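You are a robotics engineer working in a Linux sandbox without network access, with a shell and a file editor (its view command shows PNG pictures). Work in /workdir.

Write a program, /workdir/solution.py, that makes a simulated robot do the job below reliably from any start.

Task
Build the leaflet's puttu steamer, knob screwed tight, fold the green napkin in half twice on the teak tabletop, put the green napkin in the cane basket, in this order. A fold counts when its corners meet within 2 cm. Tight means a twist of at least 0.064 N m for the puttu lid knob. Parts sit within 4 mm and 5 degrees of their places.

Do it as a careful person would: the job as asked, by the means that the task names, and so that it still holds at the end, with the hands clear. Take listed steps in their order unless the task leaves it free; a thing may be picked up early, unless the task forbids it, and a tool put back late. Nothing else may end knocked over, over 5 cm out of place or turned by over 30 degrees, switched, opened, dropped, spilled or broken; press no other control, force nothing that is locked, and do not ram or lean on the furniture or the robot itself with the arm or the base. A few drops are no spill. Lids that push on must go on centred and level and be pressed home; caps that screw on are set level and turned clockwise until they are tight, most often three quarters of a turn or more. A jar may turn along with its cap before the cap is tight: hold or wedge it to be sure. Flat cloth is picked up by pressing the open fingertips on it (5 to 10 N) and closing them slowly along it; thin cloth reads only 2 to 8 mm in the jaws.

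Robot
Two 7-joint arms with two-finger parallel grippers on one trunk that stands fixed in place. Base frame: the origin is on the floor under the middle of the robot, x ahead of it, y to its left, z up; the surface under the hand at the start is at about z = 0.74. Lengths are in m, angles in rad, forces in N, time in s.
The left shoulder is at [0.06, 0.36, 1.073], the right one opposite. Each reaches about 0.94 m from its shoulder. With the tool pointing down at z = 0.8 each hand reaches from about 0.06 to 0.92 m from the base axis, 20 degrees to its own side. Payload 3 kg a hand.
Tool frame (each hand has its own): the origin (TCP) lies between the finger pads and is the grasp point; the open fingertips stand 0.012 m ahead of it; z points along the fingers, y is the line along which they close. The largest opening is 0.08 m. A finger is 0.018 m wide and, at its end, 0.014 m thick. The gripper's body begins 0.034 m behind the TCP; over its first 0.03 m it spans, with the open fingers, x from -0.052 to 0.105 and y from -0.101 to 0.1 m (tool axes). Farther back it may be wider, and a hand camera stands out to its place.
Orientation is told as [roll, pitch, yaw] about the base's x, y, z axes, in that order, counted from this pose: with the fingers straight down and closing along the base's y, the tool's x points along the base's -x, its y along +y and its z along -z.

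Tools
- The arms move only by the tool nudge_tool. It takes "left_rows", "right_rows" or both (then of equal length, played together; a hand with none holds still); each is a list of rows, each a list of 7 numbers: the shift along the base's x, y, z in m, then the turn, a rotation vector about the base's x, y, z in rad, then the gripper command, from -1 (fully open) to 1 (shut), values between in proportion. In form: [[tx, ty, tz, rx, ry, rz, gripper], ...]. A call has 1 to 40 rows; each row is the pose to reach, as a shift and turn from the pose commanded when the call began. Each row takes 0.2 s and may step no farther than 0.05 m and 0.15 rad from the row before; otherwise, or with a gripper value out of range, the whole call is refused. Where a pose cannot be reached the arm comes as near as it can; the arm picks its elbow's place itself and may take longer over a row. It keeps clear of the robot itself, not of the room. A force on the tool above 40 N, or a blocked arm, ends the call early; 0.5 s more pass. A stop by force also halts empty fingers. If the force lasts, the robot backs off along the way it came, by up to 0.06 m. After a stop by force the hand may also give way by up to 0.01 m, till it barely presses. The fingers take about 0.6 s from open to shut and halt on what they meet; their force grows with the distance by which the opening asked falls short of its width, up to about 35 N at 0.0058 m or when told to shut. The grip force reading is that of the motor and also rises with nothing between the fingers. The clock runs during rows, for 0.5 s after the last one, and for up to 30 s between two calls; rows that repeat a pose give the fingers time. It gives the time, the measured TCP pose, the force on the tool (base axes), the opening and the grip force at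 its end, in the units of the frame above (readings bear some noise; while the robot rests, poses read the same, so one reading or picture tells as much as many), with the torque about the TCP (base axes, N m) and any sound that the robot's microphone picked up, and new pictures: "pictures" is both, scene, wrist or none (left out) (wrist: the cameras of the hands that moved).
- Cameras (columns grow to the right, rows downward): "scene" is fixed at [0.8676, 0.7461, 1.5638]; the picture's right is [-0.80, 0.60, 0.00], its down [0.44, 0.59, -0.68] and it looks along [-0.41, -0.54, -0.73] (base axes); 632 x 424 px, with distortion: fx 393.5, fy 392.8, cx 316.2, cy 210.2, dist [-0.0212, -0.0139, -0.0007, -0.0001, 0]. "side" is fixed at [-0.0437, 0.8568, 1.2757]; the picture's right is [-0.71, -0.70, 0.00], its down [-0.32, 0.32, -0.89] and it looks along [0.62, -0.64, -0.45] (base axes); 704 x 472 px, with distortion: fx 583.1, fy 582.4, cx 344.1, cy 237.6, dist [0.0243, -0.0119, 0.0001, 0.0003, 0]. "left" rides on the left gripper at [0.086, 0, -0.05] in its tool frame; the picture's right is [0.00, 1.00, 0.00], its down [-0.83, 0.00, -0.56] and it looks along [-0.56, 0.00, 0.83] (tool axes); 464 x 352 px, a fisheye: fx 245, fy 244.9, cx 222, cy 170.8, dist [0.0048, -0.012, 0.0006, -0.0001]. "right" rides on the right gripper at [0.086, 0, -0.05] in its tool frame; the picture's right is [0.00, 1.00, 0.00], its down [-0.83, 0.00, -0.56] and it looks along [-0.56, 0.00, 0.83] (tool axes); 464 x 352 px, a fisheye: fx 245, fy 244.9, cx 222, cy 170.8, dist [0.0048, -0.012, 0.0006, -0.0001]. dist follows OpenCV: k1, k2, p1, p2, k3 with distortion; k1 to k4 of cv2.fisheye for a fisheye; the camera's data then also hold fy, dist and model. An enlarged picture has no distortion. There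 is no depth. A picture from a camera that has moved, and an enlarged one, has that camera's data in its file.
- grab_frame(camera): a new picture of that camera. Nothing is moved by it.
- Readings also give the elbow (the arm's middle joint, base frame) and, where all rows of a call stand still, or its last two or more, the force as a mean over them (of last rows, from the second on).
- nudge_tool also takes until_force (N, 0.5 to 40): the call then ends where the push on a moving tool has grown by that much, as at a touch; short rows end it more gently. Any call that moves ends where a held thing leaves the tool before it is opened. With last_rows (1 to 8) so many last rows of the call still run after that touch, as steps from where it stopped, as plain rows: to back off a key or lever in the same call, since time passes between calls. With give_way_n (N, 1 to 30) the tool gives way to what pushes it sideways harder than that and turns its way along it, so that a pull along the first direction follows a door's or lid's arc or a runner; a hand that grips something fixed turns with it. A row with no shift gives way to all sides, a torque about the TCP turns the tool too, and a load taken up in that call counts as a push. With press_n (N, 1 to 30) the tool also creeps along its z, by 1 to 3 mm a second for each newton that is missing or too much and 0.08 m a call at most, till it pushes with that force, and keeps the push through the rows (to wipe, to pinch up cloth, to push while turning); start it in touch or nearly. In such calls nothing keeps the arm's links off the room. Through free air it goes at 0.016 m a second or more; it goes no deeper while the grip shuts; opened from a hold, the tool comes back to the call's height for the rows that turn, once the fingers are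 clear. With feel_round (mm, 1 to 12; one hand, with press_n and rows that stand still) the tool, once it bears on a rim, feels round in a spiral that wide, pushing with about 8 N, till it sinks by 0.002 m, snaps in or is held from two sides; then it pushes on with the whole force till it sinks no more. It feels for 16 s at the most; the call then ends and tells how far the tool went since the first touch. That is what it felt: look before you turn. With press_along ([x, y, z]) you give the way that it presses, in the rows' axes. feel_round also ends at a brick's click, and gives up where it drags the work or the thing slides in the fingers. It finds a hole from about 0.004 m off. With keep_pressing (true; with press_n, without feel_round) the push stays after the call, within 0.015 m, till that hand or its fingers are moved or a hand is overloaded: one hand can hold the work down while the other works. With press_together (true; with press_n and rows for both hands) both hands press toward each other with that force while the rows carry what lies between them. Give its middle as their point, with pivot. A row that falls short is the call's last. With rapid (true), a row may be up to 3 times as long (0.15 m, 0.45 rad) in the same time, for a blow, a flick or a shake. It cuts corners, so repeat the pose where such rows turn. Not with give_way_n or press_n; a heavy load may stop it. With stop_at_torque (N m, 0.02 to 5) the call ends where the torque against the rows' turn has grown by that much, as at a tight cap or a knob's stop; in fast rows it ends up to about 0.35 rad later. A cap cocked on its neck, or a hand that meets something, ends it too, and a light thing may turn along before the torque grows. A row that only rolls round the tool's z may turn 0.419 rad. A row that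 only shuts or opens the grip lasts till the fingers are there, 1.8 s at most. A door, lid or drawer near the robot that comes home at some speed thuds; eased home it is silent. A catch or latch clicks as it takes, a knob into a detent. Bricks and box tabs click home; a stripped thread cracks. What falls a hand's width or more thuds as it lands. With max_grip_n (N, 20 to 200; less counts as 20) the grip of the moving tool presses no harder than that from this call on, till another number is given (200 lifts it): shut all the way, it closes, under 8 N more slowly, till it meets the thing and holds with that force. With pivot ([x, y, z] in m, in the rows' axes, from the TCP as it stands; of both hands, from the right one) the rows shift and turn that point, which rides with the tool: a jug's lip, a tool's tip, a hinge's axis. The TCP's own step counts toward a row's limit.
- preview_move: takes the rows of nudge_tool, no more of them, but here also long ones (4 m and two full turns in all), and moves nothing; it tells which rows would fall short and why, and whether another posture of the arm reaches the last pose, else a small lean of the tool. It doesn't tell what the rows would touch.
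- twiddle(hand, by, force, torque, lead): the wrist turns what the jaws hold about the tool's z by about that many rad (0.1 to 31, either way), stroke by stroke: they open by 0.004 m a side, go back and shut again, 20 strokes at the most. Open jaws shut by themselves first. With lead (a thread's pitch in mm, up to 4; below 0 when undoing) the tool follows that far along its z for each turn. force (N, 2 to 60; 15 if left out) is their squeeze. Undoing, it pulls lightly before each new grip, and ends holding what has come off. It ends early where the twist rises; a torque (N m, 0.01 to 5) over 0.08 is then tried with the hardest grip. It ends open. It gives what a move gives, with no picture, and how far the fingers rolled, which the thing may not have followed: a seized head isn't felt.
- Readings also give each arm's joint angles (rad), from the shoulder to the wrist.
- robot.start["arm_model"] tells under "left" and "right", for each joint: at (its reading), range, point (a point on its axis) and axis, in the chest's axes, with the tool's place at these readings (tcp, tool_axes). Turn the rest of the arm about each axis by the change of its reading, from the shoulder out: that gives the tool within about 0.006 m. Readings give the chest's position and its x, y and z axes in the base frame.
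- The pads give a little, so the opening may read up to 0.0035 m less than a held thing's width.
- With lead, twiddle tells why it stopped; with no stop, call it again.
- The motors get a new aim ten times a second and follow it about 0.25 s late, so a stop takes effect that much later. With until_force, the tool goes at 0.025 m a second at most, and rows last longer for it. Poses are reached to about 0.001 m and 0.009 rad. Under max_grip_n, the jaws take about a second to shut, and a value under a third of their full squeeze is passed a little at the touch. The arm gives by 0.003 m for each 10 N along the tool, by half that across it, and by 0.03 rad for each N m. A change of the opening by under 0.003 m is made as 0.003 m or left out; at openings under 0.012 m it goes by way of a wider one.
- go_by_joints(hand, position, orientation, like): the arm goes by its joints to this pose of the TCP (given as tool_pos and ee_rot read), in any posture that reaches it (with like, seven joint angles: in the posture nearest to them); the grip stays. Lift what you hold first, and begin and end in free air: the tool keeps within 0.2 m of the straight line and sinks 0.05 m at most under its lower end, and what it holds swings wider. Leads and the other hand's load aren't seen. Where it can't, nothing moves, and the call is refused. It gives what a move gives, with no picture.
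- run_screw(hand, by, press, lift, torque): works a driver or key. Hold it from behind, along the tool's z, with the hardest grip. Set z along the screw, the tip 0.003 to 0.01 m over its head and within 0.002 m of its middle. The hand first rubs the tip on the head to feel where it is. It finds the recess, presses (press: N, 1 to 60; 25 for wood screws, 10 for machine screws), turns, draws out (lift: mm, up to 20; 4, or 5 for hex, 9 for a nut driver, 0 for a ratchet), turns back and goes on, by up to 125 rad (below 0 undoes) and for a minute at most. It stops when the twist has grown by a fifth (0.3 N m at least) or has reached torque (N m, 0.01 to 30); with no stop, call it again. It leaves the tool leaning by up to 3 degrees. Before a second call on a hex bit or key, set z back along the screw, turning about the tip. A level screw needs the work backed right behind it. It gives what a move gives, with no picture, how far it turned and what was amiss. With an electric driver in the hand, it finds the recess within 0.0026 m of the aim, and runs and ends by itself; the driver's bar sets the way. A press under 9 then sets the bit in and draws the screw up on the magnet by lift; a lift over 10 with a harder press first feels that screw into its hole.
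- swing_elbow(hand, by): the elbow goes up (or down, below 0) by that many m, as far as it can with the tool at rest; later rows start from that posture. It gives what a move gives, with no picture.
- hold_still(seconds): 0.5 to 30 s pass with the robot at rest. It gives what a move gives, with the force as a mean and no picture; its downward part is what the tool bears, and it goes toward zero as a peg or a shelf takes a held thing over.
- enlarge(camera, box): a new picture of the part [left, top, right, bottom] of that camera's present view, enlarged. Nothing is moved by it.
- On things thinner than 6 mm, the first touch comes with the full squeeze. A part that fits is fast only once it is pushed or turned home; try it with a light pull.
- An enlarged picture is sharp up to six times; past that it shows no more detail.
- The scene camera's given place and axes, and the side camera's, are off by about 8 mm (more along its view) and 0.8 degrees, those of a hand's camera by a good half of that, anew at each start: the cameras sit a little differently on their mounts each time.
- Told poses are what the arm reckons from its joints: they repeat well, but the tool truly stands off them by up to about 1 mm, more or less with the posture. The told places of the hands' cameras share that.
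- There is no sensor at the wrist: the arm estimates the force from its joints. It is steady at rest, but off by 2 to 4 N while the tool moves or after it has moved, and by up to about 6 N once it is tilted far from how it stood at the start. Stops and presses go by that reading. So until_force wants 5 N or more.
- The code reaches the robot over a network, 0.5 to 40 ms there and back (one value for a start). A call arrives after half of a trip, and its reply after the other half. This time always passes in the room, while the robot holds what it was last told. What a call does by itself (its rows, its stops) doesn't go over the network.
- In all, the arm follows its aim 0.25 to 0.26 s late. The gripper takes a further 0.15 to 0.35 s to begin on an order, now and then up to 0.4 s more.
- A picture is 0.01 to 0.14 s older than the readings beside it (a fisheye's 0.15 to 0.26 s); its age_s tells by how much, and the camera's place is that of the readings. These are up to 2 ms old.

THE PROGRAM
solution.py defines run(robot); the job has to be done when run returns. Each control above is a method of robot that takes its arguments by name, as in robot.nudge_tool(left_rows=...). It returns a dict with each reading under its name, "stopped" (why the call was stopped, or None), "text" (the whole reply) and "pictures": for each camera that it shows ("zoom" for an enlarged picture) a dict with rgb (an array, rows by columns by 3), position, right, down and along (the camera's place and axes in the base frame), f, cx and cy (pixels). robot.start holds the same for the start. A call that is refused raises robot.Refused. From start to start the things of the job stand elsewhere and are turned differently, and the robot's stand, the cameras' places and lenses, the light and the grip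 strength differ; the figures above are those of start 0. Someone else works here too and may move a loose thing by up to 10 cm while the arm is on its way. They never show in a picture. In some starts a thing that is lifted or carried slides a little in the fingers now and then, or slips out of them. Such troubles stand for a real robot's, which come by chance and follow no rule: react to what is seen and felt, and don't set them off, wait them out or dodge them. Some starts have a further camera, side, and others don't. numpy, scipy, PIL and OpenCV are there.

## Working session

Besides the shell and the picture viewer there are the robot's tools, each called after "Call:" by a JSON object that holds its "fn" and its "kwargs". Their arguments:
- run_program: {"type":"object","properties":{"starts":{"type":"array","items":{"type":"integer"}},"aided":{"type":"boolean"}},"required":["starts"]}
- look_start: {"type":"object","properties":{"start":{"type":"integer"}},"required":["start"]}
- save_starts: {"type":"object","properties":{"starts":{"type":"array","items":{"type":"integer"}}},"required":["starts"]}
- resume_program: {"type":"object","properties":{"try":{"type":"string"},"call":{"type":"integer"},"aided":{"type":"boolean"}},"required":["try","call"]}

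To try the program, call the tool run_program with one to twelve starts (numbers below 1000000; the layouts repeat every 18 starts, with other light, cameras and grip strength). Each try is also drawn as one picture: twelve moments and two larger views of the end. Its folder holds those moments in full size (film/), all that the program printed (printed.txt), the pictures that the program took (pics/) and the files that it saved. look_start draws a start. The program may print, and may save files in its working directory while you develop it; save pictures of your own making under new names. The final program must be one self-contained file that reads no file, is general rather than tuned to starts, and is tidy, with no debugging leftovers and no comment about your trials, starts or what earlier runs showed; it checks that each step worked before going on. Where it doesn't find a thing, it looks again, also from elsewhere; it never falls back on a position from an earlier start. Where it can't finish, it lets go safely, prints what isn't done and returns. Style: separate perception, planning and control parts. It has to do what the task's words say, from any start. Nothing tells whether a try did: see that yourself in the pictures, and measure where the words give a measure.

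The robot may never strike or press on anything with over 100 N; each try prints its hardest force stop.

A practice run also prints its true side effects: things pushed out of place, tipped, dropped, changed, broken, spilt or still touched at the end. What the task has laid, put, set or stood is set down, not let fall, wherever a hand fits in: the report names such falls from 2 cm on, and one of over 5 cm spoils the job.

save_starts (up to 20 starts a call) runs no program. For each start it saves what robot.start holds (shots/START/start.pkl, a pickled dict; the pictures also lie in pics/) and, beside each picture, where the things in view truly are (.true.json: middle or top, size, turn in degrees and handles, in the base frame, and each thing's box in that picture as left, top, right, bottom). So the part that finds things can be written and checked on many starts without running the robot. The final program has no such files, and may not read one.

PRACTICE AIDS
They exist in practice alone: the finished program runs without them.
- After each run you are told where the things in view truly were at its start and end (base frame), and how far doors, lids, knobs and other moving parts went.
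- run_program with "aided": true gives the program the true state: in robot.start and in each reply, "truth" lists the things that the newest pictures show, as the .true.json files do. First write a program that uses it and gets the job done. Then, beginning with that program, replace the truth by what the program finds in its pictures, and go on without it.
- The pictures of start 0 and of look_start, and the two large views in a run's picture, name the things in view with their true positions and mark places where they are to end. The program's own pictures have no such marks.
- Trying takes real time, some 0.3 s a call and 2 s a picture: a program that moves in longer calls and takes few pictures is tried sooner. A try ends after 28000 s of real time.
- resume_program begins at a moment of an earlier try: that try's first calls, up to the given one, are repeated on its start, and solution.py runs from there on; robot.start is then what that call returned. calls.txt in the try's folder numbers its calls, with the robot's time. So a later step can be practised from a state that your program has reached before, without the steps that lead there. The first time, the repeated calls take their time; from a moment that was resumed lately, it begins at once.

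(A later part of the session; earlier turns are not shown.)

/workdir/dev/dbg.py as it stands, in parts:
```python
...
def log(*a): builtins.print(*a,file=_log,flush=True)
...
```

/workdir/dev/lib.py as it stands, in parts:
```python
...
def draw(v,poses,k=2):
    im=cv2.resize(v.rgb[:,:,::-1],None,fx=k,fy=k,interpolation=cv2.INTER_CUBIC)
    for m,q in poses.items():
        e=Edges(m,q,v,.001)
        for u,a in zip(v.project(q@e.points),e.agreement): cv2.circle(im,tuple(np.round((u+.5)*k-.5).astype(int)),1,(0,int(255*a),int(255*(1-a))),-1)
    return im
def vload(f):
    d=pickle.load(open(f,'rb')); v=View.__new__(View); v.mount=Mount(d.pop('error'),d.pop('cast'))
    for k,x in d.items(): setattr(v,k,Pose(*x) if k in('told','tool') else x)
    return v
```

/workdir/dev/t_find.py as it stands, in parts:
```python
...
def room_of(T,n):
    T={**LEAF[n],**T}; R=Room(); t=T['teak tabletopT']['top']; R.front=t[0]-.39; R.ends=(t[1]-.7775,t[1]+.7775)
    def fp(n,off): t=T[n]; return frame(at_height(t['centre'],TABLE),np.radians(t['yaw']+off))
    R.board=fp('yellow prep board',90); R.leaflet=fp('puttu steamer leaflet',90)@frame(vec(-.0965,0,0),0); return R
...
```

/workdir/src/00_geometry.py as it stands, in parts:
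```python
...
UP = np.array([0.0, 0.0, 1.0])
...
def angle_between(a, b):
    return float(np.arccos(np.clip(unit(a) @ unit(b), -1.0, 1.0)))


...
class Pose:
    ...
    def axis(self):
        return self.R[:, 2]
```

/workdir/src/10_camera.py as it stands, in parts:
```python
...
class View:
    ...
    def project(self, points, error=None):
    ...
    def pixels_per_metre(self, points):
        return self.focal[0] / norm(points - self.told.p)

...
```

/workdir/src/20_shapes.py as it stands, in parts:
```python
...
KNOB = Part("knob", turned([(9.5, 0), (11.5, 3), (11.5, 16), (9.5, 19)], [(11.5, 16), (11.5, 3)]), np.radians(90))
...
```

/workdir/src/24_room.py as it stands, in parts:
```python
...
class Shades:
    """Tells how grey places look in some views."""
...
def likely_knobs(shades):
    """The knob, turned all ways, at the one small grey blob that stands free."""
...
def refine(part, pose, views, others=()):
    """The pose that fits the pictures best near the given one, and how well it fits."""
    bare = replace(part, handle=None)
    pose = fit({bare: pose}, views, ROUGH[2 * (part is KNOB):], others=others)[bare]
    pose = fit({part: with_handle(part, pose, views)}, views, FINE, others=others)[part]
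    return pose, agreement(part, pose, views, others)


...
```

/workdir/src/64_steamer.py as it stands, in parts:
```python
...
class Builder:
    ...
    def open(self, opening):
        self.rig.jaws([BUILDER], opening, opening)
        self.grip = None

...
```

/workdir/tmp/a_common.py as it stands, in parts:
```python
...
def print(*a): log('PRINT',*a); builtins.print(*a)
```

```bash
cd /workdir && cat > dev/t_knob2.py <<'E'
import sys; sys.argv=sys.argv[:1]+['0','1']+sys.argv[1:]; exec(open('dev/t_find.py').read().split("if __name__")[0])
ims=[]
for d in sorted(glob.glob('runs/04[3-9]_*')):
  if not os.path.exists(d+'/v04.vw'): continue
  for m in re.finditer(r'inspect v(\d+)-(\d+).* knob err',open(d+'/log.txt').read()):
    V=[vload(d+'/v%02d.vw'%i) for i in range(int(m[1]),int(m[2])+1)]; T=V[-1].truth; t=T['puttu lid knob']; R=room_of(T,int(d.split('start')[1])%18)
    res=[refine(KNOB,g,V) for g in likely_knobs(Shades(V,R,[]))]
    tl=lambda q:np.degrees(angle_between(q.axis,UP))
    if not res: print(d,m[1],'none'); continue
    q,mm=max(res,key=lambda r:r[1]); up=max([r[1] for r in res if abs(r[0].axis[2])>.7]+[0]); sd=max([r[1] for r in res if abs(r[0].axis[2])<=.7]+[0])
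    print(d[5:],m[1],len(V),'true',t['tilt'],'est %.0f up %.2f side %.2f'%(tl(q),up,sd))
    if t['tilt']>5:
        for v in V[:3]:
            im=draw(v,{KNOB:q},1); u=v.project(np.array([q@(UP*.01)]))[0]; k=int(.022*v.pixels_per_metre(q.p))
            ims.append(cv2.resize(cv2.getRectSubPix(im,(2*k,2*k),tuple(map(float,u))),(200,200)))
ims+=[0*ims[0]]*(-len(ims)%7); cv2.imwrite('tmp/a.png',np.vstack([np.hstack(ims[i:i+7]) for i in range(0,len(ims),7)]))
E
python3 dev/t_knob2.py
```

```text
043_start17 40 2 true 0 est 1 up 0.63 side 0.45
043_start17 42 2 true 0 est 6 up 0.56 side 0.35
043_start46 34 2 true 0 est 4 up 0.56 side 0.40
043_start5 36 2 true 0 est 3 up 0.58 side 0.43
044_start109 22 2 true 0 est 2 up 0.65 side 0.51
044_start111 18 2 true 0 est 4 up 0.60 side 0.42
044_start112 26 2 true 0 est 4 up 0.64 side 0.45
044_start112 28 2 true 0 est 2 up 0.63 side 0.43
044_start112 30 2 true 89 est 16 up 0.60 side 0.60
044_start112 34 2 true 89 est 109 up 0.58 side 0.62
044_start112 36 3 true 89 est 20 up 0.49 side 0.46
044_start112 39 2 true 180 est 13 up 0.62 side 0.49
044_start113 26 2 true 0 est 3 up 0.59 side 0.41
044_start117 22 2 true 0 est 1 up 0.63 side 0.39
044_start117 24 2 true 0 est 2 up 0.70 side 0.47
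044_start118 16 2 true 0 est 27 up 0.53 side 0.46
044_start120 18 3 true 32 est 30 up 0.69 side 0.51
044_start121 18 2 true 89 est 108 up 0.47 side 0.56
044_start121 20 2 true 0 est 2 up 0.67 side 0.50
044_start123 20 2 true 0 est 2 up 0.58 side 0.44
044_start124 20 2 true 0 est 23 up 0.51 side 0.45
044_start124 22 2 true 0 est 5 up 0.61 side 0.46
044_start124 24 2 true 0 est 28 up 0.59 side 0.51
044_start124 26 2 true 0 est 30 up 0.59 side 0.55
```

View /workdir/tmp/a.png

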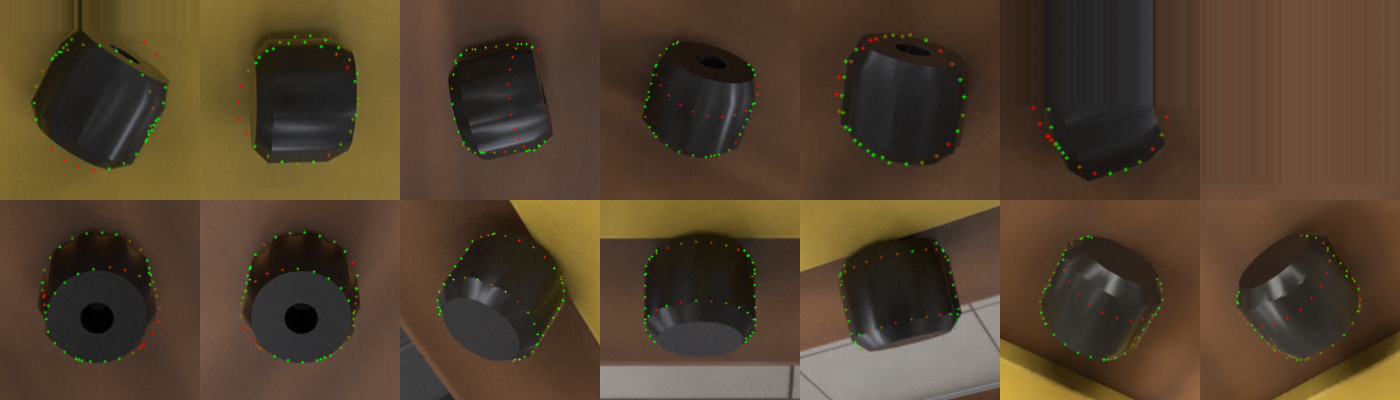

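```bash
cd /workdir; ls; wc -l src/*.py
```

```text
__pycache__
dev
pics
runs
shots
solution.py
src
start0
tmp
   126 src/00_geometry.py
   120 src/10_camera.py
   146 src/20_shapes.py
    88 src/22_fit.py
   269 src/24_room.py
   148 src/30_napkin.py
    57 src/40_kinematics.py
   184 src/42_clearance.py
   177 src/44_grasps.py
   324 src/46_lays.py
   105 src/60_rig.py
   136 src/62_pilot.py
   271 src/64_steamer.py
   119 src/66_cloth.py
  2270 total
```

```bash
cd /workdir; cat src/00_geometry.py src/10_camera.py src/20_shapes.py
```

```text
"""Build the puttu steamer, fold the green napkin twice and lay it in the cane basket.

The file has three parts: perception (pictures to places), planning (places to
hand poses) and control (hand poses to robot calls, each step checked).
"""
import functools
import itertools
import re
from dataclasses import dataclass, field, replace

import cv2
import numpy as np
from scipy import ndimage, signal
from scipy.spatial import cKDTree
from scipy.spatial.transform import Rotation

HANDS = ("left", "right")
UP = np.array([0.0, 0.0, 1.0])
FINGERS_DOWN = np.diag([-1.0, 1.0, -1.0])
FULL_OPENING = 0.08
FINGERTIP = 0.012


class StepFailed(Exception):
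    """A step could not be carried out or did not pass its check."""


def other(hand):
    return "right" if hand == "left" else "left"


def vec(*values):
    return np.array(values, dtype=float)


def norm(v):
    return np.linalg.norm(v, axis=-1)


def unit(v):
    v = np.asarray(v, dtype=float)
    return v / np.maximum(norm(v), 1e-12)[..., None]


def level(v):
    """The horizontal part of a vector."""
    return vec(v[0], v[1], 0.0)


def at_height(p, z):
    return vec(p[0], p[1], z)


def heading(v):
    return float(np.arctan2(v[1], v[0]))


def toward(angle):
    return vec(np.cos(angle), np.sin(angle), 0.0)


def wrap(angle):
    return (angle + np.pi) % (2 * np.pi) - np.pi


def angle_between(a, b):
    return float(np.arccos(np.clip(unit(a) @ unit(b), -1.0, 1.0)))


def frame(origin, angle):
    """The level pose whose x axis has the given heading."""
    return Pose(origin, turn(UP * angle))


def turn(rotation_vector):
    return Rotation.from_rotvec(rotation_vector).as_matrix()


def turn_vector(matrix):
    return Rotation.from_matrix(matrix).as_rotvec()


def turn_onto(a, b):
    """The smallest rotation that takes direction a to direction b."""
    axis = np.cross(a, b)
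    if norm(axis) < 1e-9:
        axis = np.cross(a, vec(0.6, 0.48, 0.64))
    return turn(unit(axis) * angle_between(a, b))


def pointing_down(yaw=0.0, lean=(0.0, 0.0)):
    """Tool axes with the fingers down, turned by yaw; the fingertips swing toward lean (rad)."""
    return turn(vec(lean[1], -lean[0], 0.0)) @ turn(UP * yaw) @ FINGERS_DOWN


@dataclass(frozen=True)
class Pose:
    p: np.ndarray
    R: np.ndarray

    def __matmul__(self, local):
        if isinstance(local, Pose):
            return Pose(self.p + self.R @ local.p, self.R @ local.R)
        return self.p + np.asarray(local) @ self.R.T

    def inverse(self):
        return Pose(-self.R.T @ self.p, self.R.T)

    def shifted(self, shift):
        return Pose(self.p + shift, self.R)

    def raised(self, height):
        return self.shifted(UP * height)

    def nudged(self, change):
        """Shifted by change[:3] and turned about its own origin by change[3:]."""
        return Pose(self.p + change[:3], turn(change[3:]) @ self.R)

    def blend(self, goal, share):
        return self.nudged(share * np.r_[goal.p - self.p, turn_vector(goal.R @ self.R.T)])

    @property
    def axis(self):
        return self.R[:, 2]


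# ---------------------------------------------------------------------------
# Perception: cameras
# ---------------------------------------------------------------------------

BRIGHTNESS, WARMTH, YELLOWNESS = range(3)
TEAK = vec(0.0, 0.76, -0.02)
LEAST_WARMTH = 0.45


@dataclass
class Mount:
    """What is known of a hand camera: its shift and turn off the told place, in its own axes, and its colour cast."""
    error: np.ndarray = field(default_factory=lambda: np.zeros(6))
    cast: np.ndarray = field(default_factory=lambda: np.zeros(3))


class View:
    """One picture with its camera; `tool` is the pose of the hand that carries the camera."""

    def __init__(self, picture, tool, opening, mount):
        self.rgb = picture["rgb"]
        self.size = np.array(self.rgb.shape[1::-1])
        self.focal = vec(picture["f"], picture.get("fy", picture["f"]))
        self.centre = vec(picture["cx"], picture["cy"])
        self.fisheye = picture["dist"] if picture.get("model") == "fisheye" else None
        axes = np.array([picture["right"], picture["down"], picture["along"]]).T
        self.told = Pose(np.array(picture["position"]), Rotation.from_matrix(axes).as_matrix())
        self.tool, self.opening, self.mount = tool, opening, mount

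    def camera(self, error=None):
        error = self.mount.error if error is None else error
        return self.told @ Pose(error[:3], turn(error[3:]))

    def project(self, points, error=None):
        camera = self.camera(error)
        local = (np.asarray(points) - camera.p) @ camera.R
        flat = local[..., :2] / np.maximum(local[..., 2:], 1e-3)
        if self.fisheye is not None:
            radius = norm(flat)[..., None] + 1e-12
            angle = np.arctan(radius)
            flat = flat / radius * angle * np.polyval([*self.fisheye[::-1], 1.0], angle ** 2)
        return self.centre + self.focal * flat

    def pixels_per_metre(self, points):
        return self.focal[0] / norm(points - self.told.p)

    def raw_colours(self):
        red, green, blue = cv2.split(np.log(cv2.GaussianBlur(self.rgb.astype(np.float32), (0, 0), 0.8) + 4))
        return cv2.merge([green, red - blue, 2 * green - red - blue])

    @property
    def colours(self):
        """Brightness, warmth and yellowness of each pixel, on a logarithmic scale."""
        return self.raw_colours - self.mount.cast.astype(np.float32)

    def hidden(self):
        """A mask of the border and of what the gripper hides."""
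        mask = np.pad(np.zeros(self.size[::-1] - 4, np.uint8), 2, constant_values=255)
        hiding = [*hand_boxes(self.opening)[:4] + [[-0.0015], [0.0015]], [(-0.03, -0.102, -0.07), (0.028, 0.102, -0.034)]]
        for box in hiding:
            corners = self.tool @ np.array(list(itertools.product(*np.transpose(box))))
            cv2.fillConvexPoly(mask, cv2.convexHull(self.project(corners).clip(-9999, 9999).astype(np.int32)), 255)
        return mask | cv2.morphologyEx((self.rgb.max(axis=2) == 0).astype(np.uint8), cv2.MORPH_OPEN, np.ones((9, 9), np.uint8))

    def sees(self, pixels):
        return sample(self.hidden, pixels) == 0


def sample(image, pixels):
    """The image's values at the pixels, interpolated."""
    flat = np.asarray(pixels, dtype=np.float32).reshape(-1, 2).clip(-9999, 9999)
    padded = np.pad(flat, ((0, 1024 - len(flat) % 1024), (0, 0))).reshape(-1, 1024, 2)
    values = cv2.remap(image, padded, None, cv2.INTER_LINEAR, borderMode=cv2.BORDER_REPLICATE)
    return values.reshape(-1, *image.shape[2:])[:len(flat)].reshape(*pixels.shape[:-1], *image.shape[2:])


class Plan:
    """A picture laid on a level plane and seen from above; rows run along x, columns along y."""

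    def __init__(self, view, low, high, height, step=0.001):
        self.low, self.step, self.height = np.array(low[:2]), step, height
        x, y = np.meshgrid(np.arange(low[0], high[0], step), np.arange(low[1], high[1], step), indexing="ij")
        self.grid = np.dstack([x, y, np.full_like(x, height)])
        pixels = view.project(self.grid)
        self.seen = view.sees(pixels)
        self.brightness, self.warmth, self.yellowness = cv2.split(sample(view.colours, pixels))

    def points(self, cells):
        """The places of cells given as (column, row)."""
        cells = np.reshape(cells, (-1, 2))
        return np.c_[self.low + cells[:, ::-1] * self.step, np.full(len(cells), self.height)]

    def cells(self, points):
        return ((points[..., :2] - self.low) / self.step)[..., ::-1]

    def at(self, image, points):
        return ndimage.map_coordinates(image, np.moveaxis(self.cells(points)[..., ::-1], -1, 0), order=0)

    def morph(self, mask, operation, diameter):
        disc = cv2.getStructuringElement(cv2.MORPH_ELLIPSE, (int(diameter / self.step) | 1,) * 2)
        return cv2.morphologyEx(mask.astype(np.uint8), operation, disc) > 0

    def outline(self, mask):
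        return self.points(max(cv2.findContours(mask.astype(np.uint8), cv2.RETR_EXTERNAL, cv2.CHAIN_APPROX_NONE)[0], key=len))


def largest_patch(mask):
    labels, _ = ndimage.label(mask)
    return ndimage.binary_fill_holes(labels == 1 + np.argmax(np.bincount(labels.ravel(), minlength=2)[1:]))


def bounding_rectangle(points):
    """The pose (x along the longer side, away from the robot) and the sides of the least rectangle round level points."""
    middle, sides, degrees = cv2.minAreaRect((1000 * points[:, :2]).astype(np.float32))
    yaw = np.radians(degrees + 90 * (sides[0] < sides[1]))
    return Pose(at_height(np.array(middle) / 1000, points[0, 2]), turn(UP * wrap(2 * yaw) / 2)), np.sort(sides)[::-1] / 1000


# ---------------------------------------------------------------------------
# Perception: models of the things
# ---------------------------------------------------------------------------

def ring(radius, height, count):
    angles = np.linspace(0, 2 * np.pi, count, endpoint=False)
    return np.c_[radius * np.cos(angles), radius * np.sin(angles), np.full(count, height)]


def subdivided(line, spacing):
    """Points along a polyline, with the direction of the line at each."""
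    pieces = [(a + share * (b - a), unit(b - a)) for a, b in itertools.pairwise(line)
              for count in [int(norm(b - a) / spacing) + 1] for share in (np.arange(count) + 0.5) / count]
    return np.array(pieces).transpose(1, 0, 2)


@dataclass(frozen=True, eq=False)
class Turned:
    """A solid of revolution about z: its profile (radius, height) from the foot up, and its sharp rims."""
    profile: np.ndarray
    rims: np.ndarray
    is_vessel: bool

    def surface(self):
        closed = np.r_[[(0, self.profile[0, 1])], self.profile, [(0, self.profile[-1, 1])]][:-1 if self.is_vessel else None]
        outline = np.r_[self.profile, subdivided(closed, 0.008)[0]]
        return np.concatenate([ring(r, z, int(2 * np.pi * r / 0.006) + 6) for r, z in outline])

    def contains(self, points, margin=0.0):
        radii, heights = self.profile.T
        radius = np.interp(points[..., 2], heights + 1e-7 * np.arange(len(heights)), radii)
        return (norm(points[..., :2]) < radius + margin) & (np.abs(points[..., 2] - heights[[0, -1]].mean()) < np.ptp(heights) / 2 + margin)

    def flanks(self):
        return subdivided(self.profile, 0.003)

    def contour(self, eye):
        """Points and tangents of the rims and of the flanks where they turn away from the eye."""
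        rims = np.concatenate([ring(r, z, int(1200 * r) + 10) for r, z in self.rims])
        places, slopes = self.flanks
        cosines = (places[:, 0] + slopes[:, 0] * (eye[2] - places[:, 1]) / np.maximum(slopes[:, 1], 1e-6)) / (norm(eye[:2]) + 1e-9)
        limb = np.abs(cosines) < 0.97
        points, tangents = [rims], [unit(np.cross(UP, rims))]
        for side in (-1, 1):
            angles = heading(eye) + side * np.arccos(cosines[limb])
            for result, (radial, axial) in ((points, places[limb].T), (tangents, slopes[limb].T)):
                result.append(np.c_[radial * np.cos(angles), radial * np.sin(angles), axial])
        return np.concatenate(points), np.concatenate(tangents)


@dataclass(frozen=True, eq=False)
class Part:
    """A part of the steamer. Its frame has the origin in the middle of the foot, z up the axis and x along the handle."""
    name: str
    body: Turned
    side_tilt: float
    handle: Turned = None

    @property
    def height(self):
        return self.body.profile[-1, 1]

    @property
    def radius(self):
        return self.body.profile[:, 0].max()

    @property
    def solids(self):
        return [(Pose(np.zeros(3), np.eye(3)), self.body)] + [(HANDLE_FRAME, self.handle)] * (self.handle is not None)

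    def surface(self):
        return np.concatenate([place @ solid.surface for place, solid in self.solids])

    def contains(self, points, margin=0.0):
        return np.any([solid.contains(place.inverse() @ points, margin) for place, solid in self.solids], axis=0)

    def hides(self, points, eye):
        rays = points[:, None] + unit(eye - points)[:, None] * np.geomspace(0.002, 0.16, 24)[:, None]
        return self.contains(rays, -0.0006).any(axis=1)

    def contour(self, eye):
        pieces = [(place @ points, tangents @ place.R.T) for place, solid in self.solids
                  for points, tangents in [solid.contour(place.inverse() @ eye)]]
        points, tangents = map(np.concatenate, zip(*pieces))
        shown = ~self.hides(points, eye)
        return points[shown], tangents[shown]

    def contrast(self, steps):
        return np.hypot(0.5 * steps[..., BRIGHTNESS], steps[..., WARMTH])


@dataclass(frozen=True, eq=False)
class Slab:
    """A yellowish box on the table, with its origin in the middle of its underside."""
    name: str
    size: np.ndarray

    @property
    def corners(self):
        return np.array([(1, 1, 2), (-1, 1, 2), (-1, -1, 2), (1, -1, 2), (1, 1, 2)]) * self.size / 2

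    def covers(self, points, margin=0.0):
        return (np.abs(points[..., :2]) < self.size[:2] / 2 + margin).all(axis=-1)

    def contour(self, eye):
        """The upper edges of the sides that face away from the eye."""
        points, tangents = subdivided(self.corners, 0.008)
        straight = norm(points[:, None] - self.corners).min(axis=1) > 0.03
        shown = straight & ((np.cross(tangents, UP) * (eye - points)).sum(axis=1) < 0)
        return points[shown], tangents[shown]

    def contrast(self, steps):
        return np.maximum(2 * steps[..., YELLOWNESS] - 2 * np.abs(steps[..., WARMTH]), 0)


def millimetres(*rows):
    return np.array(rows, dtype=float) / 1000


def turned(profile, rims, is_vessel=False):
    return Turned(millimetres(*profile), millimetres(*rims), is_vessel)


HANDLE_FRAME = Pose(vec(0, 0, 0.048), turn(vec(0, np.pi / 2, 0)))
POT = Part("pot", turned([(48, 0), (56.5, 10), (57.5, 45), (52, 58), (35.5, 78), (35.5, 98)], [(35.3, 98)], True), np.radians(90))
NOZZLE = Part("nozzle", turned([(32, 0), (32, 8), (40, 8), (40, 10), (9, 22), (9, 41), (5, 44)], [(40, 10), (4.5, 44)]),
              np.radians(136))
CUP = Part("cup", turned([(22, 0), (22, 2), (13.8, 8.5), (13.8, 16), (24, 18), (36.5, 34), (43, 62)], [(42.7, 62), (22, 1)], True),
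           np.radians(68), turned([(7, 45), (7, 92)], [(7, 92)]))
SIEVE = Part("sieve", turned([(21, 0), (21, 3), (4.5, 3), (4.5, 12), (6.5, 12), (6.5, 28)], [(21, 3), (6, 28)]), np.radians(120))
LID = Part("lid", turned([(37.5, 0), (37.5, 6), (45, 6), (45, 9), (36, 14.5), (20, 20.5), (7.2, 22), (7.2, 30), (2.5, 30), (2.5, 40)],
                         [(45, 9), (7.2, 30)]), np.radians(144))
KNOB = Part("knob", turned([(9.5, 0), (11.5, 3), (11.5, 16), (9.5, 19)], [(11.5, 16), (11.5, 3)]), np.radians(90))
PARTS = (POT, NOZZLE, CUP, SIEVE, LID, KNOB)

TABLE = 0.74
BOARD = Slab("board", vec(0.34, 0.26, 0.01))
BASKET = Slab("basket", vec(0.25, 0.25, 0.035))
BASKET_FLOOR = 0.005
LEAFLET_WIDTH, LEAFLET_DEPTH, LEAFLET_HEIGHT = 0.42, 0.193, 0.265
TABLE_DEPTH, SHELF_SETBACK, SHELF_UNDERSIDE = 0.78, 0.52, 1.35
```

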